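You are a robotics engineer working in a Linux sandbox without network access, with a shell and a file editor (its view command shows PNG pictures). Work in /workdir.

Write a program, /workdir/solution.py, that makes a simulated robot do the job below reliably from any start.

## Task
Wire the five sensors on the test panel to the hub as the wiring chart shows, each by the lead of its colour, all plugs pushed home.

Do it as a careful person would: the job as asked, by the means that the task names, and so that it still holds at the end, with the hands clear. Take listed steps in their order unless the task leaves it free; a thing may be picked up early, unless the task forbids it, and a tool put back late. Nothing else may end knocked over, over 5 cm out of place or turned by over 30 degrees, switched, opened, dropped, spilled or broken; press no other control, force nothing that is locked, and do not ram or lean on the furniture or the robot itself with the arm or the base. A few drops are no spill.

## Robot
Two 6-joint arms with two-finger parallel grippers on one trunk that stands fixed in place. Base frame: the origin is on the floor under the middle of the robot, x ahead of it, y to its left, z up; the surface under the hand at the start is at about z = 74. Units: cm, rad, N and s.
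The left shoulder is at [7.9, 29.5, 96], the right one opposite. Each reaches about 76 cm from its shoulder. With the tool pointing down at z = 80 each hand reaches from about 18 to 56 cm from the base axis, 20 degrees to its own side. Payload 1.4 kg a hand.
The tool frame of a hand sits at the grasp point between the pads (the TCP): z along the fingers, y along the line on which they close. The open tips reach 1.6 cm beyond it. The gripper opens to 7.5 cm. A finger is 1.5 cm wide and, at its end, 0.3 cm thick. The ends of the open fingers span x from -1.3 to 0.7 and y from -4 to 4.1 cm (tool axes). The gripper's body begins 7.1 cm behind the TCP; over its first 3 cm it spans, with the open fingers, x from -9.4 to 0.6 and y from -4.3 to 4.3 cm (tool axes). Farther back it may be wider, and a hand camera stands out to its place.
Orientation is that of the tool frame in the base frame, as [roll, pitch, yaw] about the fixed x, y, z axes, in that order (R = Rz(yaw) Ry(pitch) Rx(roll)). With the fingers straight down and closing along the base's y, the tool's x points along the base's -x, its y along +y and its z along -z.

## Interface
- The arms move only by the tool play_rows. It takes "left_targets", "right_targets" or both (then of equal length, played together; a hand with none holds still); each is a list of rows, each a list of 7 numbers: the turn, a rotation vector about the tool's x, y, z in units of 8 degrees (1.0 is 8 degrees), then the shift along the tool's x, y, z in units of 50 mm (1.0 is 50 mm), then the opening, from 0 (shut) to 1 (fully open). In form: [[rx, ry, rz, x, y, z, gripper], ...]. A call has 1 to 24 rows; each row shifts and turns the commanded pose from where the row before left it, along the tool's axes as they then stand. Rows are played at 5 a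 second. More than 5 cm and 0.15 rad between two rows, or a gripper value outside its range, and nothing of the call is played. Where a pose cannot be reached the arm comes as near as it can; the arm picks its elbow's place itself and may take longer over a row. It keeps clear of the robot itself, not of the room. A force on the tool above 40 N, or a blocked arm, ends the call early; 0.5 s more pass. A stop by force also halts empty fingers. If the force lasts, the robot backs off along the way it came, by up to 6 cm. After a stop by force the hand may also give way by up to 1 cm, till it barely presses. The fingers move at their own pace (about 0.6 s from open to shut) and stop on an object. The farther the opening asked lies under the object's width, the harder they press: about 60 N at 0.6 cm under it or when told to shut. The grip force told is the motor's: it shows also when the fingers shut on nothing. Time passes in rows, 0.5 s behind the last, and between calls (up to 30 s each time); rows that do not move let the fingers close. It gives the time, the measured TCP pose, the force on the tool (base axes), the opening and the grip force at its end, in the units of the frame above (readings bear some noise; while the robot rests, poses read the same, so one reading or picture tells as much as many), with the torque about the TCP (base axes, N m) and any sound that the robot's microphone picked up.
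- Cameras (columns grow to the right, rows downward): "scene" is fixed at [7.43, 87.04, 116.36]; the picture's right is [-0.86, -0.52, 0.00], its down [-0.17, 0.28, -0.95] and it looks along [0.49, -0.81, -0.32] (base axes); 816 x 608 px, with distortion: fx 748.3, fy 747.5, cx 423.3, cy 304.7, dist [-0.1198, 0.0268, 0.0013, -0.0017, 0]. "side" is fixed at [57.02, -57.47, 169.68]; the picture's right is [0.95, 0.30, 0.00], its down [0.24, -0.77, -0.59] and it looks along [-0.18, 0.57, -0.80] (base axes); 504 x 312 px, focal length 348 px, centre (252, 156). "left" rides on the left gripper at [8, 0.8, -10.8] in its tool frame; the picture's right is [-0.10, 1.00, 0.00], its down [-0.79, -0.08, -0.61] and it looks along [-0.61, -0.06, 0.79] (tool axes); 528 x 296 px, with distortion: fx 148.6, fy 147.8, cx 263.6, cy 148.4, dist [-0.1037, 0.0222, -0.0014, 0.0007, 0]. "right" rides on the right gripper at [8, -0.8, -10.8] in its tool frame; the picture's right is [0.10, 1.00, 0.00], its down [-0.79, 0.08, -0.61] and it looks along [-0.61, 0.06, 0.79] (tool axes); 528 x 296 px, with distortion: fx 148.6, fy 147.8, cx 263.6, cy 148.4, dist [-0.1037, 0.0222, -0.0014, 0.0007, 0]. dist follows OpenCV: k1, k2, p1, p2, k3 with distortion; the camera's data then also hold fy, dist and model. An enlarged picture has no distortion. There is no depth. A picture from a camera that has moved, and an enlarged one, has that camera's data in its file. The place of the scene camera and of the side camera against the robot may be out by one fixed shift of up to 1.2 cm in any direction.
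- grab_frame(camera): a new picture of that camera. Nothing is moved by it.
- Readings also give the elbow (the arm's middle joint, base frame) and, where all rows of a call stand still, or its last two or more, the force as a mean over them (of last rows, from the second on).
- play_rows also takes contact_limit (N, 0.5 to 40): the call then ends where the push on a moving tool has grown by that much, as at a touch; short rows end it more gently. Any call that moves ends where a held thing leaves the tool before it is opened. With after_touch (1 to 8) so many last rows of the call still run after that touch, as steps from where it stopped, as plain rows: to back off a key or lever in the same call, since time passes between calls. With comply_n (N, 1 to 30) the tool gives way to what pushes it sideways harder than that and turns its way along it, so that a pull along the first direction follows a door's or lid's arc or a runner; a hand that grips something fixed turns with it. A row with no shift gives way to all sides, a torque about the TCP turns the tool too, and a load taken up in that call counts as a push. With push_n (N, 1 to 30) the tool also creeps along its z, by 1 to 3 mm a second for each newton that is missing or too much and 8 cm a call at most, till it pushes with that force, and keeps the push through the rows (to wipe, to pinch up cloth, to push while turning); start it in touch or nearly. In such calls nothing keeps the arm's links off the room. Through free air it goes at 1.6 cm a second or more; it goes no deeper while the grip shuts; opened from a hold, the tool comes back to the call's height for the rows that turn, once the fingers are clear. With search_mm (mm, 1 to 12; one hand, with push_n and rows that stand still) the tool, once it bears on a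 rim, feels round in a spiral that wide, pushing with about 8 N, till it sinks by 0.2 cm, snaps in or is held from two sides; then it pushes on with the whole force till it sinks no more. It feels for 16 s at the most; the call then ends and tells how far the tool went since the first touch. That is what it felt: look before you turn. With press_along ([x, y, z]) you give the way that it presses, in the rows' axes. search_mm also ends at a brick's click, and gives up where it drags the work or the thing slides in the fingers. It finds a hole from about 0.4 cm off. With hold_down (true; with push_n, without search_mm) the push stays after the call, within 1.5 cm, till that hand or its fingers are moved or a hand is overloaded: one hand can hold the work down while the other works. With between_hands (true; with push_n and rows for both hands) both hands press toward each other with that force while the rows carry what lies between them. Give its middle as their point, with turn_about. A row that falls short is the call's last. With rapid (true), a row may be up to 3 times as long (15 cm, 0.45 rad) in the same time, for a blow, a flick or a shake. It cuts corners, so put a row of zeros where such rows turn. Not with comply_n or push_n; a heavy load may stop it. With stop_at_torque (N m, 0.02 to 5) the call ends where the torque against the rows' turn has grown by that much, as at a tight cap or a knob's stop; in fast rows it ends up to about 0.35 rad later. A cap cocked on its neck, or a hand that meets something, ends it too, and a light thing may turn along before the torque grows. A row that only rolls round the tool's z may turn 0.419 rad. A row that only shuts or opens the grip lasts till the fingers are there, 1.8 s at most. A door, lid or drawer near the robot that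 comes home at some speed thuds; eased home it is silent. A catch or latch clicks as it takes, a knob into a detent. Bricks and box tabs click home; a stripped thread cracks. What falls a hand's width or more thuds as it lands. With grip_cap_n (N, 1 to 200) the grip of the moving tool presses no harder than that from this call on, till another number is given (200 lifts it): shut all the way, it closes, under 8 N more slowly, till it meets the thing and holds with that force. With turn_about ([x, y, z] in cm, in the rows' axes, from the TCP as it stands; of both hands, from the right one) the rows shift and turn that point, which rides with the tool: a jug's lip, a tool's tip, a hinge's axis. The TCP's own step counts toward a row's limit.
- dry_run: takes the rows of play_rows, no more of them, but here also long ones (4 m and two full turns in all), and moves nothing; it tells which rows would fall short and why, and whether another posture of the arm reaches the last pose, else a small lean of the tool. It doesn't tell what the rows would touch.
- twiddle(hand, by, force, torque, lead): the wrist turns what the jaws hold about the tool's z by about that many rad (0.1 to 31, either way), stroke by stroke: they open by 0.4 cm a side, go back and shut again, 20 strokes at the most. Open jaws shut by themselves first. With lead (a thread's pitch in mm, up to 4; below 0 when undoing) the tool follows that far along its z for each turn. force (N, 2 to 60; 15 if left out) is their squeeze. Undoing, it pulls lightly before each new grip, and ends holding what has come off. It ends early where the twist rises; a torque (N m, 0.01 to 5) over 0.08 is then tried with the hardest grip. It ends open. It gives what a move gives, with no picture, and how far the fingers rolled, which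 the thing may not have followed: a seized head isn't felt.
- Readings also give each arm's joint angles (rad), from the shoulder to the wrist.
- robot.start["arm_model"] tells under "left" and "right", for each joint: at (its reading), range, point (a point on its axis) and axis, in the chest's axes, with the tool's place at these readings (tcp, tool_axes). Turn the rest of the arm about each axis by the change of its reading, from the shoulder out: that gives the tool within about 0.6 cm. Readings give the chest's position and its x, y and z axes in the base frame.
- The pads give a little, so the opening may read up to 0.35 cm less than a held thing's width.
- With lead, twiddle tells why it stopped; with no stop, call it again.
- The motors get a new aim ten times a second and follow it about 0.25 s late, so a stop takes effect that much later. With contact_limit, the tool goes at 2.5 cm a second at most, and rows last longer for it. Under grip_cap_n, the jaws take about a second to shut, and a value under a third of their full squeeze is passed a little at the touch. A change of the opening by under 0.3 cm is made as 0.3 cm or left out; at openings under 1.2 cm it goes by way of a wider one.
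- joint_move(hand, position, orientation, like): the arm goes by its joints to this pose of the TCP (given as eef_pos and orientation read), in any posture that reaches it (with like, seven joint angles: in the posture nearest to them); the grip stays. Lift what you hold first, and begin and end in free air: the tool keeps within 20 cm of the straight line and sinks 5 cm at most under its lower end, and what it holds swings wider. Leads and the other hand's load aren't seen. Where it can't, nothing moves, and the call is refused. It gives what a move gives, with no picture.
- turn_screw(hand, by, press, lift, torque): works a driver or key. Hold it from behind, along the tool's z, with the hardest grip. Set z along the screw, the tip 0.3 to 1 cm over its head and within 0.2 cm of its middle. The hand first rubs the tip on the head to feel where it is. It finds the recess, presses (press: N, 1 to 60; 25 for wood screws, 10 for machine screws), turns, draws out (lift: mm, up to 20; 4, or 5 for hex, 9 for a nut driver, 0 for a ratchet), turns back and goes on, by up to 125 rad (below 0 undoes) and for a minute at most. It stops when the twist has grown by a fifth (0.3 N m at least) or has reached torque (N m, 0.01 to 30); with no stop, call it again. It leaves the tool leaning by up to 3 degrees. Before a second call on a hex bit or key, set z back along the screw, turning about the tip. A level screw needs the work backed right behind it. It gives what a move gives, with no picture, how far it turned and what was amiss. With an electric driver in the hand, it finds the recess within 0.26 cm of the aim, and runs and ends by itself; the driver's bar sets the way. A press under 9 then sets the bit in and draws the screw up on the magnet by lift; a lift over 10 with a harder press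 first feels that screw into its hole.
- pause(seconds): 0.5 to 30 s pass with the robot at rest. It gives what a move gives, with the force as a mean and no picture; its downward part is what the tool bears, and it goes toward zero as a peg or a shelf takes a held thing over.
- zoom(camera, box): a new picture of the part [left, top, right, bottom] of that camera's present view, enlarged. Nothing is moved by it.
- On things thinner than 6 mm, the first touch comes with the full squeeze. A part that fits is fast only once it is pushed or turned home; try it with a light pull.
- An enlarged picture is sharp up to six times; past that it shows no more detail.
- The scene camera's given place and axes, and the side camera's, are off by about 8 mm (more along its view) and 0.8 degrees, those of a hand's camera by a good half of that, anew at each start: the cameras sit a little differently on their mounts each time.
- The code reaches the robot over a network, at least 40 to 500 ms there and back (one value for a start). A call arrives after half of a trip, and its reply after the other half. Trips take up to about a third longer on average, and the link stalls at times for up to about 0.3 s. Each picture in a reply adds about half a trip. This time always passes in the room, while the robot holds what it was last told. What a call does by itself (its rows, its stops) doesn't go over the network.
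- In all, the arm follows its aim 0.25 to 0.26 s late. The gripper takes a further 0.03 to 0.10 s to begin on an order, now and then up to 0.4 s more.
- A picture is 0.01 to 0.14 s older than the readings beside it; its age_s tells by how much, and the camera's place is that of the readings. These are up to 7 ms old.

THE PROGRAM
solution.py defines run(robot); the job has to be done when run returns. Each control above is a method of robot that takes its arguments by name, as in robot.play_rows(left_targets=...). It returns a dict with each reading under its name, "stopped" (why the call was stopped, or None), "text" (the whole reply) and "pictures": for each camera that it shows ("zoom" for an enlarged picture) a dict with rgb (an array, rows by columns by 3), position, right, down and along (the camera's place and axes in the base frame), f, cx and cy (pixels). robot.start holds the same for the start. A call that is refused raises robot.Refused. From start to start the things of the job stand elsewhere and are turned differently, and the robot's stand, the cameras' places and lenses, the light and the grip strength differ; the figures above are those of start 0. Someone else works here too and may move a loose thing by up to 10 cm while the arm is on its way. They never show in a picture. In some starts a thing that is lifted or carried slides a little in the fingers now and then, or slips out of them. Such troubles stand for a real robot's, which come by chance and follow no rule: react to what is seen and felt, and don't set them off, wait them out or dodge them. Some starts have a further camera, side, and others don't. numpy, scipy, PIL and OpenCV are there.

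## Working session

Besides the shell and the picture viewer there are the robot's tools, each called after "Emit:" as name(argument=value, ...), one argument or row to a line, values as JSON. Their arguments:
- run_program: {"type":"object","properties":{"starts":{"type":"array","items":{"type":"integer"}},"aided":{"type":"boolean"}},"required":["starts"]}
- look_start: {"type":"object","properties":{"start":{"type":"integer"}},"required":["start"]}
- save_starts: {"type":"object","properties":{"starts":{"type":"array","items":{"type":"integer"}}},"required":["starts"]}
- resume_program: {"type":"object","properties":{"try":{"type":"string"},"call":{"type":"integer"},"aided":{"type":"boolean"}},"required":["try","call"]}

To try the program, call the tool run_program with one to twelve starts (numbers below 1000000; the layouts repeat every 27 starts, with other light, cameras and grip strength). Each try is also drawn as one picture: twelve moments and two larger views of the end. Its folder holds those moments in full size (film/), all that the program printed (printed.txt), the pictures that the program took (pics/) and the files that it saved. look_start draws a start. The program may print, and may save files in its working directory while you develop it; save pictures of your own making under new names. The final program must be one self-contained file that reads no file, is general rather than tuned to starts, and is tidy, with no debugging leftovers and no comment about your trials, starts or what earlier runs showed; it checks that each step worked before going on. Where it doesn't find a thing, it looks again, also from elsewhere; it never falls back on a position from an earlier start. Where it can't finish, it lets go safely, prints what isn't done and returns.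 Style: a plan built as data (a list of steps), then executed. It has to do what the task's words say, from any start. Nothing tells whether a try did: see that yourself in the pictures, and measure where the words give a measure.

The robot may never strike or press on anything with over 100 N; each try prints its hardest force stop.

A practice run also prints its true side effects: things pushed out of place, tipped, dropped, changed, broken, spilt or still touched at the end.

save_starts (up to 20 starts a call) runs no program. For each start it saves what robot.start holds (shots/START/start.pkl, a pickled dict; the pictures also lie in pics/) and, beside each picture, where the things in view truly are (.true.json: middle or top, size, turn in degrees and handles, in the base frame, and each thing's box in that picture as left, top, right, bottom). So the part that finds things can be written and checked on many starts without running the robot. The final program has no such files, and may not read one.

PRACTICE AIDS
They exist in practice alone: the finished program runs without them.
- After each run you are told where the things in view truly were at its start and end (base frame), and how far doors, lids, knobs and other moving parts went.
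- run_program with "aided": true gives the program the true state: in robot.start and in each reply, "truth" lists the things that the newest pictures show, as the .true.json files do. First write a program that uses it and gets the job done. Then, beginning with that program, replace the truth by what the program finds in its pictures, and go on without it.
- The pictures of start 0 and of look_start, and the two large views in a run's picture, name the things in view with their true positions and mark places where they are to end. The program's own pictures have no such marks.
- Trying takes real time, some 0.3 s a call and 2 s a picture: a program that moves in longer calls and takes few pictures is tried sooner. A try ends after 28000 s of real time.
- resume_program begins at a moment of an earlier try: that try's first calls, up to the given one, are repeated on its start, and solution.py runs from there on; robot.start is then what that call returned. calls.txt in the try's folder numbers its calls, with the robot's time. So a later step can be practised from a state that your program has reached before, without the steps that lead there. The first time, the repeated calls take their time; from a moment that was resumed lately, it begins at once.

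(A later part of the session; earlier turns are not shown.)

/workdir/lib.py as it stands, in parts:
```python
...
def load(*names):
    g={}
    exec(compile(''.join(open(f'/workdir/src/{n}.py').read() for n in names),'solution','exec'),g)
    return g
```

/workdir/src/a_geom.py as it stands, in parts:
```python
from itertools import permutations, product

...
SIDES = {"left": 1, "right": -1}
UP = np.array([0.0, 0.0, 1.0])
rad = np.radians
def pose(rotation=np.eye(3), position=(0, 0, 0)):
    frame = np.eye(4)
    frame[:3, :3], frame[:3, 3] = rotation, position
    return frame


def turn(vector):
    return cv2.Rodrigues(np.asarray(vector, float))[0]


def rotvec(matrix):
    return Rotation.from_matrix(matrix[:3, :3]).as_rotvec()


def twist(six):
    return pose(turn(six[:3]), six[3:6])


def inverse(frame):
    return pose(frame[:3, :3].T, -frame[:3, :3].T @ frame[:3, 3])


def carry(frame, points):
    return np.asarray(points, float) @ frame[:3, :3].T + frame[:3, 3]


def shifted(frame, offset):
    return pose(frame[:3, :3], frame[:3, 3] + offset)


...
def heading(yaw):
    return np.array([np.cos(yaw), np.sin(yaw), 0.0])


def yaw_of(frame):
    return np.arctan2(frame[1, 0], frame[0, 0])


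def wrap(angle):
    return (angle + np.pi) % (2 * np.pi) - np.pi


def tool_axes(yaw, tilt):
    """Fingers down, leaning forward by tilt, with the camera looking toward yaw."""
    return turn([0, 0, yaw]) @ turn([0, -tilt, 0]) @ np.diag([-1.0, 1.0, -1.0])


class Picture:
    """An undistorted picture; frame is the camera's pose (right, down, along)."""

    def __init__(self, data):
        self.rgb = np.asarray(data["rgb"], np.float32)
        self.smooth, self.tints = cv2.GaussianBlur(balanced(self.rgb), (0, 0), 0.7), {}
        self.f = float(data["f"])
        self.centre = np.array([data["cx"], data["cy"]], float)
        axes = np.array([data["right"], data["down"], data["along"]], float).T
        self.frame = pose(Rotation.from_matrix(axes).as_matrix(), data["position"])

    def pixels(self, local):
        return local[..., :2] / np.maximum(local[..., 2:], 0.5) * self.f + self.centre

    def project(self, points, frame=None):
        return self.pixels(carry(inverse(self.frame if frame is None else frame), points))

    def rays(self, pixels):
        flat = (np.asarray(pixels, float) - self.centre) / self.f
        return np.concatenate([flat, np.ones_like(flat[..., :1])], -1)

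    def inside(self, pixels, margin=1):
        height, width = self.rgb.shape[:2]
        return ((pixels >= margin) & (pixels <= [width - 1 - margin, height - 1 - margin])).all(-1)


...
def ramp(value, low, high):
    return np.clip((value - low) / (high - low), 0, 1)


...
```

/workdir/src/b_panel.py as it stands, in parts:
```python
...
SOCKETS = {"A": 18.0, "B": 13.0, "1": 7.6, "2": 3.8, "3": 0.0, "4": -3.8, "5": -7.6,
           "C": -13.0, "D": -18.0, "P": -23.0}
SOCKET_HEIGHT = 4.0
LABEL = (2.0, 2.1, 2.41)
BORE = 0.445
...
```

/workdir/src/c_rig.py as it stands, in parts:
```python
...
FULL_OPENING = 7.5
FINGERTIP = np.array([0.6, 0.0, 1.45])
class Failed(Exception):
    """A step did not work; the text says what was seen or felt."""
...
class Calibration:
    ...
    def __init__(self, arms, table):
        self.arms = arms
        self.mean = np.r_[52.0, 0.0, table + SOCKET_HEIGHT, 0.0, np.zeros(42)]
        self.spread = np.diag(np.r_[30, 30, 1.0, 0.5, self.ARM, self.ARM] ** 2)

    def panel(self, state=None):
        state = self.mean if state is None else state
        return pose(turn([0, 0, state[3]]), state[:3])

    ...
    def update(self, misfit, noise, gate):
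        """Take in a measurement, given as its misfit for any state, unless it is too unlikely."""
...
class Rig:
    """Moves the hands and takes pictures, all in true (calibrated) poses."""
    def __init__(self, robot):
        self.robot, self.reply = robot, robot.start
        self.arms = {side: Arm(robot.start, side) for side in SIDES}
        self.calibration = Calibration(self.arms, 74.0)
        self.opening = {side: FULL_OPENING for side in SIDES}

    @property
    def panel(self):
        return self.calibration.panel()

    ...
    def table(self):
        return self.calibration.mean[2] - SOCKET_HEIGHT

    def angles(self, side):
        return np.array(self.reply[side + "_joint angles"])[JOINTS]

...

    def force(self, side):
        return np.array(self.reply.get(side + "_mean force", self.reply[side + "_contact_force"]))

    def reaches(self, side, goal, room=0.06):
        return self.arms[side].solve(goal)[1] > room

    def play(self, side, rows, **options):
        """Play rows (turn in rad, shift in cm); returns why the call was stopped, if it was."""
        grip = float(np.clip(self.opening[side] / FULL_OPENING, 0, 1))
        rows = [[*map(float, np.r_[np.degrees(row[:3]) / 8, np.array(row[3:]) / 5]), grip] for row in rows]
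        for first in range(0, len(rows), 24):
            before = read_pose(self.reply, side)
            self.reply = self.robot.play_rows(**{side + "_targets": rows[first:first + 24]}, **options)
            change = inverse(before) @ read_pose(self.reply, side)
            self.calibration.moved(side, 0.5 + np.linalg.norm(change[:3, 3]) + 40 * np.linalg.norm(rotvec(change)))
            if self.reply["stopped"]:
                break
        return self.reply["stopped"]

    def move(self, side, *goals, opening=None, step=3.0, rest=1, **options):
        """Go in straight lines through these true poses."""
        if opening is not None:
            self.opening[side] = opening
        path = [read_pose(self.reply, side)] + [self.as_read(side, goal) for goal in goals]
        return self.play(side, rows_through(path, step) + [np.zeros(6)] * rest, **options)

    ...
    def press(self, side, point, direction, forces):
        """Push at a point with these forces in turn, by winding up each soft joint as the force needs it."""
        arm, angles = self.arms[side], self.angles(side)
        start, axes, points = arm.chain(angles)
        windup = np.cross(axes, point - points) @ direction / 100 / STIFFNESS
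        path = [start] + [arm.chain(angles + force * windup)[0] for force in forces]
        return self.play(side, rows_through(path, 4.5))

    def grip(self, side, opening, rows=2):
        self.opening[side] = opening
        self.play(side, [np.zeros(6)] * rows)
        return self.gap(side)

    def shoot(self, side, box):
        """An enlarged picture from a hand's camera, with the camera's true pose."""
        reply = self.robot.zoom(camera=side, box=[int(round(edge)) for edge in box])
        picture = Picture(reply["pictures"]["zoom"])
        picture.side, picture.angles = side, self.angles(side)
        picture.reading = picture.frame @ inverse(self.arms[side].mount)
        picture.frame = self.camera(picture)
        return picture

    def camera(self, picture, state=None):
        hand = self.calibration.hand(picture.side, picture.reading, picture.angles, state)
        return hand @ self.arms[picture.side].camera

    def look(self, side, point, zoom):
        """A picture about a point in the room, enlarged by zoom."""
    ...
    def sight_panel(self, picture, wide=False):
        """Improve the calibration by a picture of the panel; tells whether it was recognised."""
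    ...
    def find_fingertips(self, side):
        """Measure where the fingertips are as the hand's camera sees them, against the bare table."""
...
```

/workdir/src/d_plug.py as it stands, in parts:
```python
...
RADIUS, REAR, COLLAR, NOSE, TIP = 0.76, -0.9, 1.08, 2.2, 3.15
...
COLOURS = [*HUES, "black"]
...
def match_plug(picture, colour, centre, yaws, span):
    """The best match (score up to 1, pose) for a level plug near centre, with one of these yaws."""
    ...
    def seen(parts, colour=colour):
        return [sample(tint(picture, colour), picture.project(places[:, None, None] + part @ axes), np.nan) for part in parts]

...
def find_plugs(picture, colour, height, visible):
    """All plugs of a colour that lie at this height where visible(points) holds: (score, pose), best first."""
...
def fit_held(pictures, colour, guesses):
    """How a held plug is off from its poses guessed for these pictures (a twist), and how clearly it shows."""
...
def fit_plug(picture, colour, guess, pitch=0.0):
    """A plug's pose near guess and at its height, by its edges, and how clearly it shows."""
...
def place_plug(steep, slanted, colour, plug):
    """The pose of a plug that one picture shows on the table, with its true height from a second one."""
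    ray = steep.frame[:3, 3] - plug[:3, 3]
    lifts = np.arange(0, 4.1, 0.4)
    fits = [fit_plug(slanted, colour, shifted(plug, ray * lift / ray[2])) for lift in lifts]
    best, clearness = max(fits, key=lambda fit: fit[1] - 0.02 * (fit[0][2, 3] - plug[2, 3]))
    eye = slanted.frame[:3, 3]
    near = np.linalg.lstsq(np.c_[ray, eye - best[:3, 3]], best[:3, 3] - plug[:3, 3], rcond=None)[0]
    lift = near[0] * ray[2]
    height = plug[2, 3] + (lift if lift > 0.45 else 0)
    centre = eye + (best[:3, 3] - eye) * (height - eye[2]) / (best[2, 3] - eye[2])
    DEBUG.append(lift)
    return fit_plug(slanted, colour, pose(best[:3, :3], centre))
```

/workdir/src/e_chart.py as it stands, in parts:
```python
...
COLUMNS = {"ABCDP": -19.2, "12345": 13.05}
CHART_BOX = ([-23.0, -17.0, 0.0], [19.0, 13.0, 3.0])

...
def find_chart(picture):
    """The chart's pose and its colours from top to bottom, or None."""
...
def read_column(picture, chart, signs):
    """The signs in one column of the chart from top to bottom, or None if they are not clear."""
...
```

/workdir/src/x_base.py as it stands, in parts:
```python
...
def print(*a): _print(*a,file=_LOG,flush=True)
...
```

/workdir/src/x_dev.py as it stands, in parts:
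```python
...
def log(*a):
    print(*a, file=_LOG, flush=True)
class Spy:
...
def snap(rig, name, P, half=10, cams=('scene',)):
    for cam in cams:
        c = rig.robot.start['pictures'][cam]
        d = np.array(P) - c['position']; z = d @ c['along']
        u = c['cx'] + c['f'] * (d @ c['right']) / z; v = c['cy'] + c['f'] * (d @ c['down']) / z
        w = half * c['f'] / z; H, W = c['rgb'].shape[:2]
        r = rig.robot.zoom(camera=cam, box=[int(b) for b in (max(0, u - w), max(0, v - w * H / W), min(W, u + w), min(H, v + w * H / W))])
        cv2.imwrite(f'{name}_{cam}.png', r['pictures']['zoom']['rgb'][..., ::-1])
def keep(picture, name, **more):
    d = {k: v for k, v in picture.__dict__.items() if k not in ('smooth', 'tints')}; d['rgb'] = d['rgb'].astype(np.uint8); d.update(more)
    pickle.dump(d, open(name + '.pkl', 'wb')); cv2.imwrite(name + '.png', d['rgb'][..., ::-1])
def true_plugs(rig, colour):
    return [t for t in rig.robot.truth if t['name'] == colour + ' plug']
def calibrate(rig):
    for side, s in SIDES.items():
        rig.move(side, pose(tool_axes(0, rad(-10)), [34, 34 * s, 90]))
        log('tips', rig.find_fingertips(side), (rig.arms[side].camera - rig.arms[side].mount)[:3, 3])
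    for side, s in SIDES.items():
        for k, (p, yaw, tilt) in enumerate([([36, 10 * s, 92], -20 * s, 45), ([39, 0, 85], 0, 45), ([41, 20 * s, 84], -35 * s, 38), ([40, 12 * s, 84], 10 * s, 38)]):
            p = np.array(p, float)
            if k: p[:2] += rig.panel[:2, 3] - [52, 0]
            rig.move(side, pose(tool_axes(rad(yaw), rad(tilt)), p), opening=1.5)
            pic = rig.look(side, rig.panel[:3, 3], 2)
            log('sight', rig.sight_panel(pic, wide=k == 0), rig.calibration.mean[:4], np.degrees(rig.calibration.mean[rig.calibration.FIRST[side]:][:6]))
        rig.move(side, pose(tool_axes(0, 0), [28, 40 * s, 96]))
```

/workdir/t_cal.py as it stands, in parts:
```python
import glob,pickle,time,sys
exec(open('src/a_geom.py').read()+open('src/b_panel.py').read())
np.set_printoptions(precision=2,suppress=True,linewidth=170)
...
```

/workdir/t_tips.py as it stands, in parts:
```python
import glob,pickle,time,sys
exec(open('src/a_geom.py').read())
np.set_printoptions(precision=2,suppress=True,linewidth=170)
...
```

```bash
cd /workdir; python3 - <<'E'
s=open('src/d_plug.py').read()
s=s.replace("    DEBUG.append(lift)\n","")
s=s.replace('''    height = plug[2, 3] + (lift if lift > 0.45 else 0)
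    centre = eye + (best[:3, 3] - eye) * (height - eye[2]) / (best[2, 3] - eye[2])
    return fit_plug(slanted, colour, pose(best[:3, :3], centre))''','''    raised = lift > 0.7
    centre = eye + (best[:3, 3] - eye) * (plug[2, 3] + lift * raised - eye[2]) / (best[2, 3] - eye[2])
    return fit_plug(slanted, colour, pose(best[:3, :3], centre), rad(4) * raised)''')
s=s.replace("    best, clearness = max(fits,","    best, _ = max(fits,")
open('src/d_plug.py','w').write(s)

s=open('src/a_geom.py').read()
s=s.replace('''class Picture:''','''def stance(position, yaw, tilt):
    return pose(tool_axes(yaw, tilt), position)


def lean_of(hand):
    """The yaw and the tilt of a hand."""
    yaw = np.arctan2(-hand[0, 1], hand[1, 1])
    return yaw, np.arctan2(hand[:3, 2] @ heading(yaw), -hand[2, 2])


def sweep(path, step):
    """The poses of a hand that goes straight from pose to pose while its yaw and tilt change evenly."""
    poses = []
    for here, there in zip(path, path[1:]):
        first, last = (np.r_[hand[:3, 3], lean_of(hand)] for hand in (here, there))
        count = int(max(np.linalg.norm((last - first)[:3]) / step, np.linalg.norm((last - first)[3:]) / 0.125)) + 1
        poses += [stance(at[:3], *at[3:]) for at in np.linspace(first, last, count + 1)[1:-1]] + [there]
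    return poses


def crosses(frame, box, start, ends):
    """Whether the lines from start to these ends pass through a box that is given in a frame."""
    start, ends = carry(inverse(frame), start), carry(inverse(frame), ends)
    low, high = ((np.array(corner) - start) / (ends - start + 1e-9) for corner in box)
    enter, leave = np.minimum(low, high).max(-1), np.maximum(low, high).min(-1)
    return (enter < leave) & (enter < 1) & (leave > 0)


class Picture:''')
open('src/a_geom.py','w').write(s)

s=open('src/b_panel.py').read()
s=s.replace("LABEL = (2.0","PANEL_BOX = ([-0.2, -26.5, -4.5], [10.0, 21.5, 6.5])\nLABEL = (2.0")
open('src/b_panel.py','w').write(s)
s=open('src/e_chart.py').read()
s=s.replace("CHART_BOX = ([-23.0, -17.0, 0.0], [19.0, 13.0, 3.0])","CHART_BOX = ([-24.5, -18.5, -1.0], [20.5, 22.0, 16.0])")
open('src/e_chart.py','w').write(s)

s=open('src/c_rig.py').read()
s=s.replace('''        self.opening = {side: FULL_OPENING for side in SIDES}
''','''        self.opening = {side: FULL_OPENING for side in SIDES}
        self.snaps = 0
''')
s=s.replace('''            if self.reply["stopped"]:
                break''','''            self.snaps += "snap" in self.reply["text"]
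            if self.reply["stopped"]:
                break''')
s=s.replace('''    def force(self, side):
        return np.array(self.reply.get(side + "_mean force", self.reply[side + "_contact_force"]))

''','')
s=s.replace('''        reply = self.robot.zoom(camera=side, box=[int(round(edge)) for edge in box])
        picture = Picture(reply["pictures"]["zoom"])
        picture.side, picture.angles = side, self.angles(side)
        picture.reading = picture.frame @ inverse(self.arms[side].mount)
''','''        for _ in range(4):
            picture = Picture(self.robot.zoom(camera=side, box=[int(round(edge)) for edge in box])["pictures"]["zoom"])
            picture.side, picture.angles = side, self.angles(side)
            picture.reading = picture.frame @ inverse(self.arms[side].mount)
            if np.linalg.norm(picture.reading[:3, 3] - self.reply[side + "_eef_pos"]) < 0.15:
                break
            self.reply = self.robot.pause(seconds=0.5)
''')
s=s.replace("self.spread = np.diag(np.r_[30, 30, 1.0, 0.5,","self.spread = np.diag(np.r_[30, 30, 0.5, 0.5,")
open('src/c_rig.py','w').write(s)
E
cat > src/f_bench.py <<'E'


Sighting = namedtuple("Sighting", "colour plug picture")
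Load = namedtuple("Load", "side colour grasp gap")
TILT = rad(38)
OVER_ALL = 15.0
STATIONS = [(-10, 0), (-10, 24), (-10, -24), (-10, 44), (-10, -44), (8, 36), (8, -40),
            (-20, 12), (-20, -12), (-20, 36), (-20, -36), (-3, 12), (-3, -12)]


def grasp_of(tilt=TILT, along=0.0, yaw=0.0):
    """The pose of a hand in the frame of the plug that it holds."""
    axes = tool_axes(yaw, tilt)
    return pose(axes, [along, 0, -0.7] - 0.1 * heading(yaw) - axes @ FINGERTIP)


GRASP = grasp_of()


def hand_outline(opening):
    """Points on the fingers, the body and the camera of a hand, in its own frame."""
    tips = np.array([[x, y * (opening / 2 + 0.3), 1.5] for x in (0.6, -1.2) for y in (-1, 1)])
    roots = np.array([[x, y * 4.3, -7.1] for x in (0.6, -9.4) for y in (-1, 1)])
    body = list(product((-9.4, -4.5, 0.6), (-4.5, 0, 4.5), (-7.1, -12, -18)))
    return np.r_[np.linspace(tips, roots, 5).reshape(-1, 3), body, list(product((6, 10), (-2.5, 2.5), (-9, -13)))]


class Bench:
    """What is known of the things on the table, and how the hands get about among them and look at them."""

    def __init__(self, robot):
        self.rig = Rig(robot)
        self.chart, self.wiring, self.seated, self.load = None, {}, {}, None
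        self.plugs = {colour: [] for colour in COLOURS}
        self.hints = {}

    def at(self, x, y, height):
        """The point at this place before the panel and this height over the table."""
        return carry(self.rig.panel, [x, y, height - SOCKET_HEIGHT])

    def place_of(self, frame):
        return carry(inverse(self.rig.panel), frame[:3, 3]) + SOCKET_HEIGHT * UP

    def lying(self, x, y, height=RADIUS, yaw=0.0, pitch=0.0):
        """The pose of a plug at this place before the panel."""
        return pose(self.rig.panel[:3, :3] @ turn([0, 0, yaw]) @ turn([0, -pitch, 0]), self.at(x, y, height))

    def seat(self, socket, out=0.0, up=0.0):
        return self.lying(-NOSE - out, SOCKETS[socket], SOCKET_HEIGHT + up)

    def boxes(self):
        fixed = [(self.rig.panel, PANEL_BOX)] + [(self.chart, CHART_BOX)] * (self.chart is not None)
        return fixed + [(self.seat(socket), ([-3.5, -0.9, -0.9], [2.2, 0.9, 0.9])) for socket in self.seated]

    def is_free(self, side, hand, room=0.06):
        """Whether an arm reaches a pose without touching the panel, the chart or a seated plug."""
        points = carry(hand, hand_outline(3.0))
        for frame, (low, high) in self.boxes():
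            local = carry(inverse(frame), points)
            if ((local > low) & (local < high)).all(1).any():
                return False
        return self.rig.reaches(side, hand, room)

    def sides_for(self, point):
        return sorted(SIDES, key=lambda side: -SIDES[side] * point[1])

    def travel(self, side, goal, opening=None):
        """Take an empty hand to a pose, over everything on the table, with the other hand out of the way."""
        other = "left" if side == "right" else "right"
        if np.linalg.norm(self.rig.hand(other)[:3, 3] - self.parking(other)[:3, 3]) > 4:
            self.cross(other, self.parking(other))
        self.cross(side, goal, opening)

    def parking(self, side):
        return stance([28, 42 * SIDES[side], self.rig.table + 22], 0, 0)

    def cross(self, side, goal, opening=None):
        here = self.rig.hand(side)
        start, end = (shifted(hand, UP * max(0, self.rig.table + OVER_ALL - hand[2, 3])) for hand in (here, goal))
        if np.linalg.norm(here[:2, 3] - goal[:2, 3]) < 2 and abs(wrap(lean_of(here)[0] - lean_of(goal)[0])) < 0.3:
            start, end = here, goal
        middle = stance([38, np.mean([start[1, 3], end[1, 3], 25 * SIDES[side]]), self.rig.table + 20], 0, rad(20))
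        routes = [sweep([here, start, *way, end, goal], 4.2) for way in ([], [middle])]
        route = min(routes, key=lambda route: sum(not self.is_free(side, hand, 0.0) for hand in route))
        stop = self.rig.move(side, *route, opening=opening, step=4.8)
        if stop or np.linalg.norm(self.rig.hand(side)[:3, 3] - goal[:3, 3]) > 3:
            raise Failed(f"the {side} hand did not get where it was sent ({stop})")

    def look_down(self, point):
        """A picture of the table about a point, from above."""
        for side, (share, tilt) in product(self.sides_for(point), ((0, 0), (0.5, 0), (0.5, 10), (1, 10), (1, 20))):
            arm = self.rig.arms[side]
            yaw = share * np.arctan2(*(point - arm.points[0])[1::-1])
            eye = point + 28 * (UP - heading(yaw) * np.tan(rad(15 + tilt)))
            goal = stance(eye - tool_axes(yaw, rad(tilt)) @ arm.camera[:3, 3], yaw, rad(tilt))
            if self.is_free(side, goal):
                self.travel(side, goal, opening=2.4)
                return self.rig.look(side, point, 2.2)
        return None

    def sightings(self, picture, colour):
        """The loose plugs of a colour in a picture just taken, each confirmed by an enlarged one."""
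        rig, eye, hand = self.rig, picture.frame[:3, 3], self.rig.hand(picture.side)

        def visible(points):
            start, ends = carry(inverse(hand), eye), carry(inverse(hand), points)
            _, y, z = (start + (ends - start) * (FINGERTIP[0] - start[0]) / np.minimum(ends[:, :1] - start[0], -1e-3)).T
            hidden = (z < 1.8) & (abs(y) < rig.gap(picture.side) / 2 + 1.2 - 0.4 * z)
            return ~np.any([hidden] + [crosses(*box, eye, points) for box in self.boxes()], 0)

        found = []
        for _, rough in find_plugs(picture, colour, rig.table + RADIUS, visible)[:4]:
            close = rig.look(picture.side, rough[:3, 3], 5)
            score, plug = match_plug(close, colour, rough[:3, 3], yaw_of(rough) + rad(np.arange(-12, 13, 4.0)), 0.5)
            plug, clearness = fit_plug(close, colour, plug)
            if score > 0.6 and clearness > 0.4 and score + clearness > 1.25:
                found.append((score + clearness, Sighting(colour, plug, close)))
            if sum(merit > 1.5 for merit, _ in found) >= self.loose_ends(colour):
                break
        return [sighting for _, sighting in sorted(found, key=lambda pair: -pair[0])]

    def loose_ends(self, colour):
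        return 2 - list(self.seated.values()).count(colour)

    def note(self, found, new):
        """Add those sightings to a list that show further plugs."""
        for sighting in new:
            if all(np.linalg.norm(sighting.plug[:3, 3] - old.plug[:3, 3]) > 1.4 for old in found):
                found.append(sighting)
        del found[self.loose_ends(found[0].colour) if found else 0:]

    def search(self, colour):
        """The loose plugs of a colour, looked for where they should be and then all over the table."""
        hint = self.hints.get(colour, self.at(-10, 0, 0)) * [1, 1, 0] + self.rig.table * UP
        points = [hint, hint + [-6, 7, 0]] + sorted((self.at(x, y, 0) for x, y in STATIONS), key=lambda p: np.linalg.norm(p - hint))
        found = []
        for point in points:
            was_found = bool(found)
            picture = self.look_down(found[0].plug[:3, 3] - [2, 0, RADIUS] if found else point)
            self.note(found, self.sightings(picture, colour) if picture else [])
            if was_found or len(found) == self.loose_ends(colour):
                self.remember(colour, found)
                return found
        raise Failed(f"no loose {colour} plug is to be seen")

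    def remember(self, colour, found):
        self.plugs[colour] = [sighting.plug for sighting in found]
        self.hints[colour] = np.mean([plug[:3, 3] for plug in self.plugs[colour]], 0)

    def depth_in(self, picture, socket, colour):
        """How far a plug of this colour stands out from its seat, or None if the picture shows none there."""
        seat = self.seat(socket)
        fits = [fit_plug(picture, colour, self.seat(socket, out)) for out in (0, 0.8)]
        plug, clearness = max(fits, key=lambda fit: fit[1])
        offset = (inverse(seat) @ plug)[:3, 3]
        return -offset[0] if clearness > 0.3 and abs(offset[1]) < 0.35 else None
E
cat > src/g_hands.py <<'E'


def take(bench, side, sighting, grasp, opening):
    """Close in on a plug by sight, grip it and lift it a little."""
    rig, colour = bench.rig, sighting.colour
    bench.travel(side, shifted(sighting.plug @ GRASP if grasp is GRASP else sighting.plug @ grasp, 7 * UP), opening)
    plug, clearness = place_plug(sighting.picture, rig.look(side, sighting.plug[:3, 3], 3), colour, sighting.plug)
    if clearness < 0.36:
        raise Failed(f"the {colour} plug is no longer seen where it lay")
    on_table = plug[2, 3] < sighting.plug[2, 3] + 0.5
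    goal = pose(turn([0, 0, yaw_of(plug)]), plug[:3, 3]) @ grasp
    settle(rig, side, shifted(goal, 2.3 * UP), 0.3)
    if on_table:
        rig.move(side, shifted(goal, -0.8 * UP), step=0.4, contact_limit=5)
    else:
        rig.move(side, goal, step=0.4, contact_limit=5)
    miss = (inverse(plug) @ rig.hand(side) @ inverse(grasp))[:3, 3]
    if miss[2] > 0.75:
        raise Failed(f"the fingers stopped {miss[2]:.1f} cm short of the {colour} plug")
    gap, by_body = rig.grip(side, 0, rows=3), abs((grasp @ [*FINGERTIP, 1])[0]) < 1
    if not (1.2 < gap < 1.55 if by_body else 0.25 < gap < 0.95):
        raise Failed(f"the fingers closed to {gap:.1f} cm on the {colour} plug")
    held = inverse(rig.hand(side)) @ plug
    held = pose(turn([0, rotvec(held @ grasp)[1], 0]) @ grasp[:3, :3].T, held[:3, 3] * [1, 0, 1])
    bench.load = Load(side, colour, inverse(held), gap)
    back = -1.5 * (bench.place_of(plug)[0] > -5) * rig.panel[:3, 0]
    haul(bench, [shifted(plug, back + 0.3 * UP), shifted(plug, back + 3 * UP)])


def settle(rig, side, goal, tolerance):
    """Go to a pose, and once more if friction has left the hand off it sideways."""
    for _ in range(3):
        rig.move(side, goal)
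        if np.linalg.norm((rig.hand(side) - goal)[:2, 3]) < tolerance:
            break


def hand_path(bench, plugs):
    return sweep([bench.rig.hand(bench.load.side)] + [plug @ bench.load.grasp for plug in plugs], 2.5)


def haul(bench, plugs):
    """Carry the held plug through these poses."""
    side, colour, grasp, gap = bench.load
    stop = bench.rig.move(side, *hand_path(bench, plugs))
    bench.hints[colour] = (bench.rig.hand(side) @ inverse(grasp))[:3, 3]
    if bench.rig.gap(side) < gap - 0.3:
        bench.load = None
        raise Failed(f"the {colour} plug slipped out of the fingers")
    if stop:
        raise Failed(f"the hand was stopped while it carried the {colour} plug ({stop})")


def low_way(bench, start, end):
    """Poses for a plug that goes from start to above end, around the panel and over the cables."""
    (x0, y0, _), (x1, y1, _) = bench.place_of(start), bench.place_of(end)
    yaws = [yaw_of(inverse(bench.rig.panel) @ plug) for plug in (start, end)]
    return [bench.lying(x0, y0, 7, yaws[0]), bench.lying(min(x0, -8), y0, 9, yaws[0]),
            bench.lying(min(x1, -8), y1, 9, yaws[1]), bench.lying(x1, y1, 7.5, yaws[1])]


def high_way(bench, start, end, pitch):
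    """Poses for a plug that is lifted till its lead hangs free, and let down so that the lead lies open."""
    (x0, y0, _), (x1, y1, _) = bench.place_of(start), bench.place_of(end)
    yaws = [yaw_of(inverse(bench.rig.panel) @ plug) for plug in (start, end)]
    height = 37 if bench.seated else 32
    return [bench.lying(x0, y0, 7, yaws[0]), bench.lying(min(x0, -10), y0, height, yaws[0] / 2, pitch),
            bench.lying(x1 + 3, y1 + 5, height, yaws[1], pitch), bench.lying(x1 + 3, y1 + 5, 26, yaws[1], pitch),
            bench.lying(x1 - 2, y1, 12, yaws[1]), bench.lying(x1, y1, 5, yaws[1])]


def put_down(bench, spot):
    rig, (side, colour, grasp, _) = bench.rig, bench.load
    haul(bench, [shifted(spot, 2 * UP)])
    rig.move(side, shifted(spot @ grasp, -0.6 * UP), step=0.4, contact_limit=5)
    bench.load, bench.plugs[colour] = None, [spot]
    let_go(bench, side, 3.0)


def let_go(bench, side, opening):
    bench.rig.grip(side, opening)
    bench.rig.move(side, shifted(bench.rig.hand(side), [-0.5, 0, 7]))


def line_up(bench, socket, bias):
    """Bring the held plug's tip to the mouth of a socket, by sight of the panel and of the plug."""
    rig, side, colour = bench.rig, bench.load.side, bench.load.colour
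    pictures = []
    for out in (4.0, 2.8, 1.8, 1.8, 1.8):
        rig.move(side, bench.seat(socket, out, bias) @ bench.load.grasp)
        picture = rig.look(side, (rig.hand(side) @ inverse(bench.load.grasp))[:3, 3], 2.5)
        is_sighted = rig.sight_panel(picture)
        pictures = pictures[-1:] + [picture]
        held = [seen.frame @ inverse(rig.arms[side].camera) @ inverse(bench.load.grasp) for seen in pictures]
        slide, clearness = fit_held(pictures, colour, held)
        if clearness > 0.25:
            bench.load = bench.load._replace(grasp=inverse(twist(slide * [0, 0, 0, 0, 0, 1])) @ bench.load.grasp)
        tip = carry(inverse(bench.seat(socket, 0, bias)) @ rig.hand(side) @ inverse(bench.load.grasp), [TIP, 0, 0])
        if out < 2 and is_sighted and np.linalg.norm(tip[1:]) < 0.13:
            return True
    return np.linalg.norm(tip[1:]) < 0.3


def push_in(bench, socket):
    """Push the held plug into a socket till it snaps home, and let go of it."""
    rig, side, colour = bench.rig, bench.load.side, bench.load.colour
    for bias, force in ((0.05, 22), (0.25, 26), (-0.15, 26)):
        if line_up(bench, socket, bias):
            snaps = rig.snaps
            rig.move(side, bench.seat(socket, 0, bias) @ bench.load.grasp, step=0.5)
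            rig.press(side, bench.seat(socket)[:3, 3], rig.panel[:3, 0], force * np.array([0.3, 0.55, 0.8, 1, 1, 1, 0.6, 0.3, 0, 0]))
            if rig.snaps > snaps:
                bench.load, bench.seated[socket] = None, colour
                let_go(bench, side, 2.4)
                return
        haul(bench, [bench.seat(socket, 3)])
    raise Failed(f"the {colour} plug did not snap into {socket}")
E
cat > src/h_steps.py <<'E'


GRASPS = [GRASP, grasp_of(rad(15)), grasp_of(along=-3.0), grasp_of(rad(15), yaw=np.pi), grasp_of(rad(15), -3.0, np.pi)]
OPENINGS = (2.8, 2.3, 3.4)
TRAIL, MARGIN = 14.0, 4.0
ATTEMPTS = 6


def calibrate(bench, side, attempt):
    """Find where a hand truly is, by its own fingertips and by several views of the panel."""
    rig, sign = bench.rig, SIDES[side]
    rig.move(side, stance([34 - 2 * attempt, (34 + 3 * attempt) * sign, rig.table + 16], 0, rad(-10)))
    if not rig.find_fingertips(side) and attempt < 2:
        raise Failed(f"the {side} camera does not show its fingertips clearly")
    bench.travel(side, stance([36 - attempt, (10 - 8 * (attempt % 3)) * sign, rig.table + 18], rad(-20 * sign), rad(45)), 1.5)
    if not rig.sight_panel(rig.look(side, rig.panel[:3, 3], 2), wide=True):
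        raise Failed(f"the {side} camera does not find the panel")
    sighted = 0
    for x, y, height, yaw, tilt in ((-13, 0, 11, 0, 45), (-11, 20, 10, -35, 38), (-12, 12, 10, 10, 38)):
        rig.move(side, stance(bench.at(x, y * sign, height), rad(yaw * sign), rad(tilt)))
        sighted += rig.sight_panel(rig.look(side, rig.panel[:3, 3], 2))
    if sighted < 2:
        raise Failed(f"the {side} camera's views of the panel do not agree")


def read_chart(bench, attempt):
    rig, side = bench.rig, list(SIDES)[attempt % 2]
    sign, shift = SIDES[side], attempt // 2
    bench.travel(side, stance(bench.at(-9 - 2 * shift, (7 - 5 * shift) * sign - 2.5, 27 + 2 * shift), rad(-12 * sign), rad(60)), FULL_OPENING)
    wide = rig.look(side, bench.at(18, -2.5, 12), 1.5)
    white = wide.smooth.min(2) > 0.8 * np.percentile(wide.smooth.min(2), 98)
    parts = ndimage.label(white)[0]
    middle = np.argwhere(parts == np.bincount(parts[white]).argmax()).mean(0)[::-1]
    for zoom in (2.6, 1.9):
        picture = rig.look(side, carry(wide.frame, 40 * wide.rays(middle)), zoom)
        chart, colours = find_chart(picture) or (None, None)
        columns = [read_column(picture, chart, signs) for signs in COLUMNS] if colours else [None]
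        if all(columns):
            bench.chart, bench.wiring = chart, dict(zip(colours, zip(*columns)))
            return
    raise Failed("the wiring chart cannot be read")


def find_leads(bench, attempt):
    found = {colour: [] for colour in COLOURS}
    for x, y in STATIONS:
        wanted = [colour for colour in COLOURS if len(found[colour]) < 2]
        picture = bench.look_down(bench.at(x - 3 * attempt, y, 0)) if wanted else None
        for colour in wanted if picture else []:
            bench.note(found[colour], bench.sightings(picture, colour))
        if all(found.values()) and (x, y) in STATIONS[4:]:
            break
    for colour in COLOURS:
        if not found[colour]:
            raise Failed(f"the {colour} lead is not to be seen")
        bench.remember(colour, found[colour])


def choose_plug(bench, colour, attempt):
    """The plug that has its mate on its left, so that the mate will trail on that side; later on each in turn."""
    found = bench.search(colour)
    middle = np.mean([sighting.plug[:3, 3] for sighting in found], 0)
    found.sort(key=lambda sighting: -carry(inverse(sighting.plug), middle)[1])
    return found[attempt // 2 % len(found)]


def arms_for(bench, plug, socket):
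    """The arms that can take a plug where it lies and push it into a socket."""
    seat = bench.seat(socket) @ GRASP
    return [side for side in bench.sides_for(plug[:3, 3] + seat[:3, 3])
            if bench.rig.reaches(side, seat, 0.1) and can_take(bench, side, plug @ GRASP)]


def can_take(bench, side, hand):
    return bench.is_free(side, hand) and bench.is_free(side, shifted(hand, 7 * UP))


def covered(sockets):
    """From where to where along the panel the leads in these sockets hang over the table."""
    places = [SOCKETS[socket] for socket in sockets]
    return (min(places), max(places)) if places else (-np.inf, -np.inf)


def free_spots(bench, colour, start, least, most):
    """Poses for a plug on the table between two places along the panel; near and uncrowded ones first."""
    others = [carry(plug, [[x, 0, 0] for x in (3, -2, -7, -12)]) for other in COLOURS if other != colour
              and bench.loose_ends(other) for plug in bench.plugs[other]]
    tethers = [bench.seat(socket)[:3, 3] for socket in bench.seated if bench.seated[socket] == colour]

    def cost(spot):
        lead = carry(spot, [[3, 0, 0], [-3, 0, 0], [-10, 3, 0], [0, 6, 0]])
        room = min([np.linalg.norm(points[:, None] - lead, axis=2).min() for points in others] + [np.inf])
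        strain = sum(max(0, np.linalg.norm(spot[:3, 3] - tether) - 19) for tether in tethers)
        return np.linalg.norm(spot[:3, 3] - start[:3, 3]) + 40 * ramp(room, 7, 1) + 12 * abs(yaw_of(spot)) + 10 * strain

    return sorted((bench.lying(x, y, yaw=rad(yaw)) for x in (-8, -11, -14) for y in np.arange(least, most, 2.5)
                   for yaw in (0, 35, -35, 70, -70)), key=cost)


def relocate(bench, sighting, spots, attempt, high=False):
    """Move a plug to the first of these spots that some arm and some grasp allow."""
    plug = sighting.plug
    for grasp, side in product(GRASPS, bench.sides_for(plug[:3, 3])):
        if not can_take(bench, side, plug @ grasp):
            continue
        for spot in [spot for spot in spots if can_take(bench, side, spot @ grasp)][:12]:
            ways = [high_way(bench, plug, spot, rad(pitch)) for pitch in (15, 30, 0)] if high else [low_way(bench, plug, spot)]
            for way in ways:
                if all(bench.is_free(side, hand, 0.03) for hand in sweep([step @ grasp for step in way], 6)):
                    take(bench, side, sighting, grasp, OPENINGS[attempt % 3])
                    haul(bench, way)
                    put_down(bench, spot)
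                    return True
    return False


def move_lead(bench, colour, least, attempt):
    """Lift a lead over all the others and lay it down to the left of a place along the panel."""
    for _ in range(4):
        sighting = choose_plug(bench, colour, attempt)
        y = bench.place_of(sighting.plug)[1]
        if y > least - 3:
            return
        if not (relocate(bench, sighting, free_spots(bench, colour, sighting.plug, least, 47), attempt, high=True)
                or relocate(bench, sighting, free_spots(bench, colour, sighting.plug, y, y + 6), attempt)):
            break
    raise Failed(f"the {colour} lead cannot be moved")


def plug_in(bench, colour, socket, attempt):
    """Take a loose plug of a colour, first moving it to where an arm can work with it, and push it into a socket."""
    for _ in range(4):
        sighting = choose_plug(bench, colour, attempt)
        sides = arms_for(bench, sighting.plug, socket)
        if sides:
            take(bench, sides[0], sighting, GRASP, OPENINGS[attempt % 3])
            haul(bench, low_way(bench, sighting.plug, bench.seat(socket, 4)))
            push_in(bench, socket)
            bench.plugs[colour], bench.hints[colour] = [], bench.at(-10, SOCKETS[socket] + TRAIL, 0)
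            return
        spots = free_spots(bench, colour, sighting.plug, max(covered(bench.seated)[1] + MARGIN + 1, -35), 47)[:150]
        nearer = sorted(spots, key=lambda spot: abs(bench.place_of(spot)[1] - SOCKETS[socket]) + 20 * abs(yaw_of(spot)))
        if not (relocate(bench, sighting, [spot for spot in spots if arms_for(bench, spot, socket)], attempt)
                or relocate(bench, sighting, nearer, attempt)):
            break
    raise Failed(f"no arm can bring the {colour} plug to {socket}")


def inspect(bench, attempt):
    """Look at each socket, and forget the plugs that are no longer home."""
    rig, unsure, outs = bench.rig, dict(bench.seated), set()
    for tilt, yaw in ((15, 0), (0, 25), (0, -25), (30, 0)):
        while waiting := [socket for socket in unsure if (socket, tilt, yaw) not in outs]:
            y = max(SOCKETS[socket] for socket in waiting) - 4
            goal = stance(bench.at(-5, y, OVER_ALL), rad(yaw), rad(tilt))
            group = [socket for socket in waiting if abs(SOCKETS[socket] - y) < 7]
            outs |= {(socket, tilt, yaw) for socket in group}
            for side in [side for side in bench.sides_for(goal[:3, 3]) if bench.is_free(side, goal)][:1]:
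                bench.travel(side, goal, FULL_OPENING)
                picture = rig.look(side, bench.at(-1, y, SOCKET_HEIGHT), 3)
                rig.sight_panel(picture)
                for socket in group:
                    depth = bench.depth_in(picture, socket, unsure[socket])
                    if depth is not None and depth < 0.35:
                        del unsure[socket]
    for socket, colour in unsure.items():
        del bench.seated[socket]
        bench.hints[colour] = bench.at(-8, SOCKETS[socket], 0)


def park(bench, attempt):
    bench.travel("left", bench.parking("left"))


def recover(bench):
    """Lay down what a hand holds and lift both hands clear."""
    if bench.load:
        side, colour, grasp, _ = bench.load
        here = bench.rig.hand(side) @ inverse(grasp)
        spots = free_spots(bench, colour, here, max(covered(bench.seated)[1] + MARGIN + 1, -35), 47)
        spot = next((spot for spot in spots if can_take(bench, side, spot @ grasp)), bench.lying(-10, bench.place_of(here)[1]))
        try:
            haul(bench, low_way(bench, here, spot))
            put_down(bench, spot)
        except Failed:
            bench.load = None
    for side in SIDES:
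        if bench.rig.opening[side] == 0 or bench.place_of(bench.rig.hand(side))[2] < 8:
            let_go(bench, side, max(bench.rig.opening[side], bench.rig.gap(side) + 0.8, 2.4))


def steps_for(bench, order):
    """The steps that wire the leads in this order, from right to left, and what they cost in moves.

    A wired lead hangs over the table, so each next lead, and the plug that trails while the first
    is put in, has to lie to the left of those.
    """
    clearing, wiring, cost, sockets = [], [], 0.0, list(bench.seated)
    for colour in order:
        right, left = covered(sockets)
        empty = sorted(set(bench.wiring[colour]) - set(bench.seated), key=SOCKETS.get)
        places = [bench.place_of(plug)[1] for plug in bench.plugs[colour]]
        if len(empty) == 2 and places and np.mean(places) < right - MARGIN + 1:
            wiring.append((move_lead, colour, left + MARGIN + 2))
            cost += 1 + (left - right) / 5
        elif len(empty) == 2 and places and min(places) < left + MARGIN - 1:
            clearing.append((move_lead, colour, 36.0 if min(places) < left - MARGIN else left + MARGIN + 3))
            cost += 1 + 4 * (min(places) < left - MARGIN)
        if SOCKETS[empty[0]] + TRAIL < left + MARGIN:
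            empty.reverse()
            cost += 30 * (SOCKETS[empty[0]] + TRAIL < left + MARGIN)
        for other in order[order.index(colour) + 1:]:
            cost += 30 * (not sockets and SOCKETS[min(bench.wiring[other], key=SOCKETS.get)] < SOCKETS[empty[0]])
        wiring += [(plug_in, colour, socket) for socket in empty]
        sockets += empty
    return cost, clearing + wiring


def missing(bench):
    return [(colour, socket) for colour, sockets in bench.wiring.items() for socket in sockets if socket not in bench.seated]


def wiring_plan(bench):
    orders = permutations(dict(missing(bench)))
    return min((steps_for(bench, order) for order in orders), key=lambda plan: plan[0])[1] + [(inspect,)]


def execute(bench, plan):
    """Do the steps of a plan in turn, each again if it fails; tells whether all of them worked."""
    for action, *arguments in plan:
        for attempt in range(ATTEMPTS):
            try:
                action(bench, *arguments, attempt)
                break
            except (Failed, bench.rig.robot.Refused) as trouble:
                print(action.__name__, *arguments, "-", trouble)
                recover(bench)
        else:
            return False
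    return True


def run(robot):
    bench = Bench(robot)
    if execute(bench, [(calibrate, "left"), (calibrate, "right"), (read_chart,), (find_leads,)]):
        for _ in range(3):
            if missing(bench):
                execute(bench, wiring_plan(bench))
    execute(bench, [(park,)])
    if not bench.wiring:
        print("Not done: nothing is wired.")
    for colour, socket in missing(bench):
        print(f"Not done: the {colour} lead is not plugged into {socket}.")
E
sed -i 's/^from itertools import/from collections import namedtuple\nfrom itertools import/' src/a_geom.py
cat > src/x_hook.py <<'E'

# ---- development hooks
import sys, traceback
N=[0]; TAG=['']
def _hook(name, after=None, quiet=False):
    inner=globals()[name]
    def outer(*a, **k):
        old=TAG[0]; TAG[0]=name
        try: r=inner(*a, **k)
        finally: TAG[0]=old
        if after: after(r,*a)
        return r
    outer.__name__=name; globals()[name]=outer
def _step(name):
    inner=globals()[name]
    def outer(bench,*a):
        log('==',name,*a,'call',bench.rig.robot.n,'real',round(time.time()-_T0))
        pickle.dump(dict(cal=(bench.rig.calibration.mean,bench.rig.calibration.spread),arms=bench.rig.arms,opening=bench.rig.opening,state={k:v for k,v in bench.__dict__.items() if k not in('rig','load')},lens=bench.rig.robot.start['pictures']).__repr__() and None,open('/dev/null','wb')) if False else None
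        try: r=inner(bench,*a)
        except Failed as e:
            log('!! FAILED',e)
            if a and a[0] in COLOURS: snap(bench.rig,f'f{N[0]:03d}',bench.at(-8,bench.place_of(pose(position=bench.hints[a[0]]))[1],3),25)
            raise
        if bench.rig.robot.truth and a[0] in COLOURS: log('   truth',rel(bench,a[0]))
        return r
    outer.__name__=name; globals()[name]=outer
def rel(bench,colour):
    return [(carry(inverse(bench.rig.panel),t['centre']).round(1).tolist(),t['yaw']) for t in true_plugs(bench.rig,colour)]
_shoot=Rig.shoot
def shoot(self,side,box):
    p=_shoot(self,side,box); N[0]+=1; who=sys._getframe(2).f_code.co_name; p.n=N[0]
    keep(p,f'p{N[0]:03d}_{who}',truth=self.robot.truth,table=self.table,panel=self.panel,hand=self.hand(side),gap=self.gap(side),cam=self.arms[side].camera)
    return p
Rig.shoot=shoot
_sight=Rig.sight_panel
def sight(self,p,wide=False):
    ok=_sight(self,p,wide)
    if not ok: log('   NO SIGHT',p.n)
    return ok
Rig.sight_panel=sight
def _rel(b,P): return (b.place_of(P).round(1).tolist(),round(np.degrees(yaw_of(P))))
_sightings=Bench.sightings
def sightings(self,p,c):
    r=_sightings(self,p,c)
    if r: log('   saw',p.n,c,[_rel(self,s.plug) for s in r])
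    return r
Bench.sightings=sightings
_depth=Bench.depth_in
def depth_in(self,p,s,c):
    r=_depth(self,p,s,c); log('   depth',p.n,s,c,r and round(r,2)); return r
Bench.depth_in=depth_in
_hook('place_plug',lambda r,a,b,c,P: log('   placed',b.n,c,(inverse(P)@r[0])[:3,3],'pitch %.0f clear %.2f'%(np.degrees(np.arcsin(r[0][2,0])),r[1])))
_hook('fit_held',lambda r,p,*a: log('   held',p[-1].n,r[0][3:],'%.2f'%r[1]))
_hook('take',lambda r,b,side,s,g,o: log('   took',side,[k for k,x in enumerate(GRASPS) if x is g],(inverse(b.load.grasp@inverse(g)))[:3,3],'pitch %.0f'%np.degrees(rotvec(b.load.grasp@inverse(g))[1])))
_hook('line_up',lambda r,b,s,bias: log('   lined',r,bias,carry(inverse(b.seat(s))@b.rig.hand(b.load.side)@inverse(b.load.grasp),[TIP,0,0])-[TIP,0,0]))
_hook('put_down',lambda r,b,s: log('   put',_rel(b,s)))
_hook('wiring_plan',lambda r,b: log('PLAN',b.wiring,[(s[0].__name__,*s[1:]) for s in r]))
for _n in ('calibrate','read_chart','find_leads','move_lead','plug_in','inspect'): _step(_n)
_run=run
def run(robot):
    spy=Spy(robot)
    try: _run(spy)
    except Exception: log(traceback.format_exc()); raise
    log('END calls',spy.n,'real',round(time.time()-_T0))
E
python3 - <<'E'
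s=open('/workdir/src/x_dev.py').read()
s=s[:s.index('def calibrate')]
open('/workdir/src/x_dev2.py','w').write(s)
s=open('/workdir/src/x_hook.py').read()
s='\n'.join(l for l in s.split('\n') if '/dev/null' not in l)
open('/workdir/src/x_hook.py','w').write(s)
E
cat > build.sh <<'E'
#!/bin/bash
cd /workdir/src
cat a_geom.py b_panel.py c_rig.py d_plug.py e_chart.py f_bench.py g_hands.py h_steps.py > ../solution.py
if [ "$1" = dev ]; then cat x_dev2.py x_hook.py $2 >> ../solution.py; fi
python3 -m py_compile ../solution.py && wc -l ../solution.py
E
chmod +x build.sh; ./build.sh dev
cat > t_plan.py <<'E'
from lib import load
g=load('a_geom','b_panel','c_rig','d_plug','e_chart','f_bench','g_hands','h_steps'); globals().update(g)
import pickle,json,glob,time
class R: pass
def bench_for(k):
    r=R(); r.start=pickle.load(open(f'shots/{k}/start.pkl','rb')); b=Bench(r)
    T={}
    for f in glob.glob(f'shots/{k}/pics/*.true.json'):
        for t in json.load(open(f))['things']: T[t['name'],tuple(t['centre'])]=t
    return b,list(T.values())
E
grep -n "def \|import" t_lay.py | head; sed -n 1,25p t_lay.py | cut -c1-200
```

```text
1396 ../solution.py
1:import pickle,sys,json,glob
4:def undist(p):
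11:def at(point,yaw,tilt=TILT):
17:    def sc(v): return (sample(fc,p.project(carry(pose(turn([0,0,v[2]]),[v[0],v[1],78]),pts)))*W).sum()
19:    from scipy.optimize import minimize
import pickle,sys,json,glob
exec(''.join(open(f'src/{n}.py').read() for n in ['a_geom','b_panel','c_rig']))
np.set_printoptions(precision=1,suppress=True,linewidth=170)
def undist(p):
    p=dict(p)
    if 'dist' in p:
        K=np.array([[p['f'],0,p['cx']],[0,p['fy'],p['cy']],[0,0,1]]); K2=K.copy(); K2[1,1]=p['f']
        p['rgb']=cv2.undistort(p['rgb'],K,np.array(p['dist']),None,K2)
    return Picture(p)
TILT=rad(38)
def at(point,yaw,tilt=TILT):
    R=tool_axes(yaw,tilt); return pose(R,np.array(point)-R@FINGERTIP+[0,0,-0.62])
res={}
for s in range(27):
    st=pickle.load(open(f'shots/{s}/start.pkl','rb')); p=undist(st['pictures']['scene']); fc=face_colours(p.rgb)
    y,z=np.meshgrid(np.arange(-27,27,.5),np.arange(-4,8,.5)); W=face_pattern(y,z); pts=np.dstack([0*y,y,z])
    def sc(v): return (sample(fc,p.project(carry(pose(turn([0,0,v[2]]),[v[0],v[1],78]),pts)))*W).sum()
    best=max((sc((x,yy,a)),x,yy,a) for x in np.arange(44,60,1) for yy in np.arange(-16,16,1) for a in (-.1,0,.1))
    from scipy.optimize import minimize
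    v=minimize(lambda v:-sc(v),best[1:],method='Nelder-Mead',options=dict(initial_simplex=np.array(best[1:])+np.r_[np.zeros((1,3)),np.diag([.5,.5,.04])])).x
    P=pose(turn([0,0,v[2]]),[v[0],v[1],78]); arms={h:Arm(st,h) for h in SIDES}
    ok={h:''.join(n for n,y in SOCKETS.items() if arms[h].solve(at(carry(P,[-2.2,y,0]),v[2]))[1]>0.02) for h in SIDES}
    th={}
    for f in glob.glob(f'shots/{s}/pics/*.true.json'):
        for t in json.load(open(f))['things']:
```

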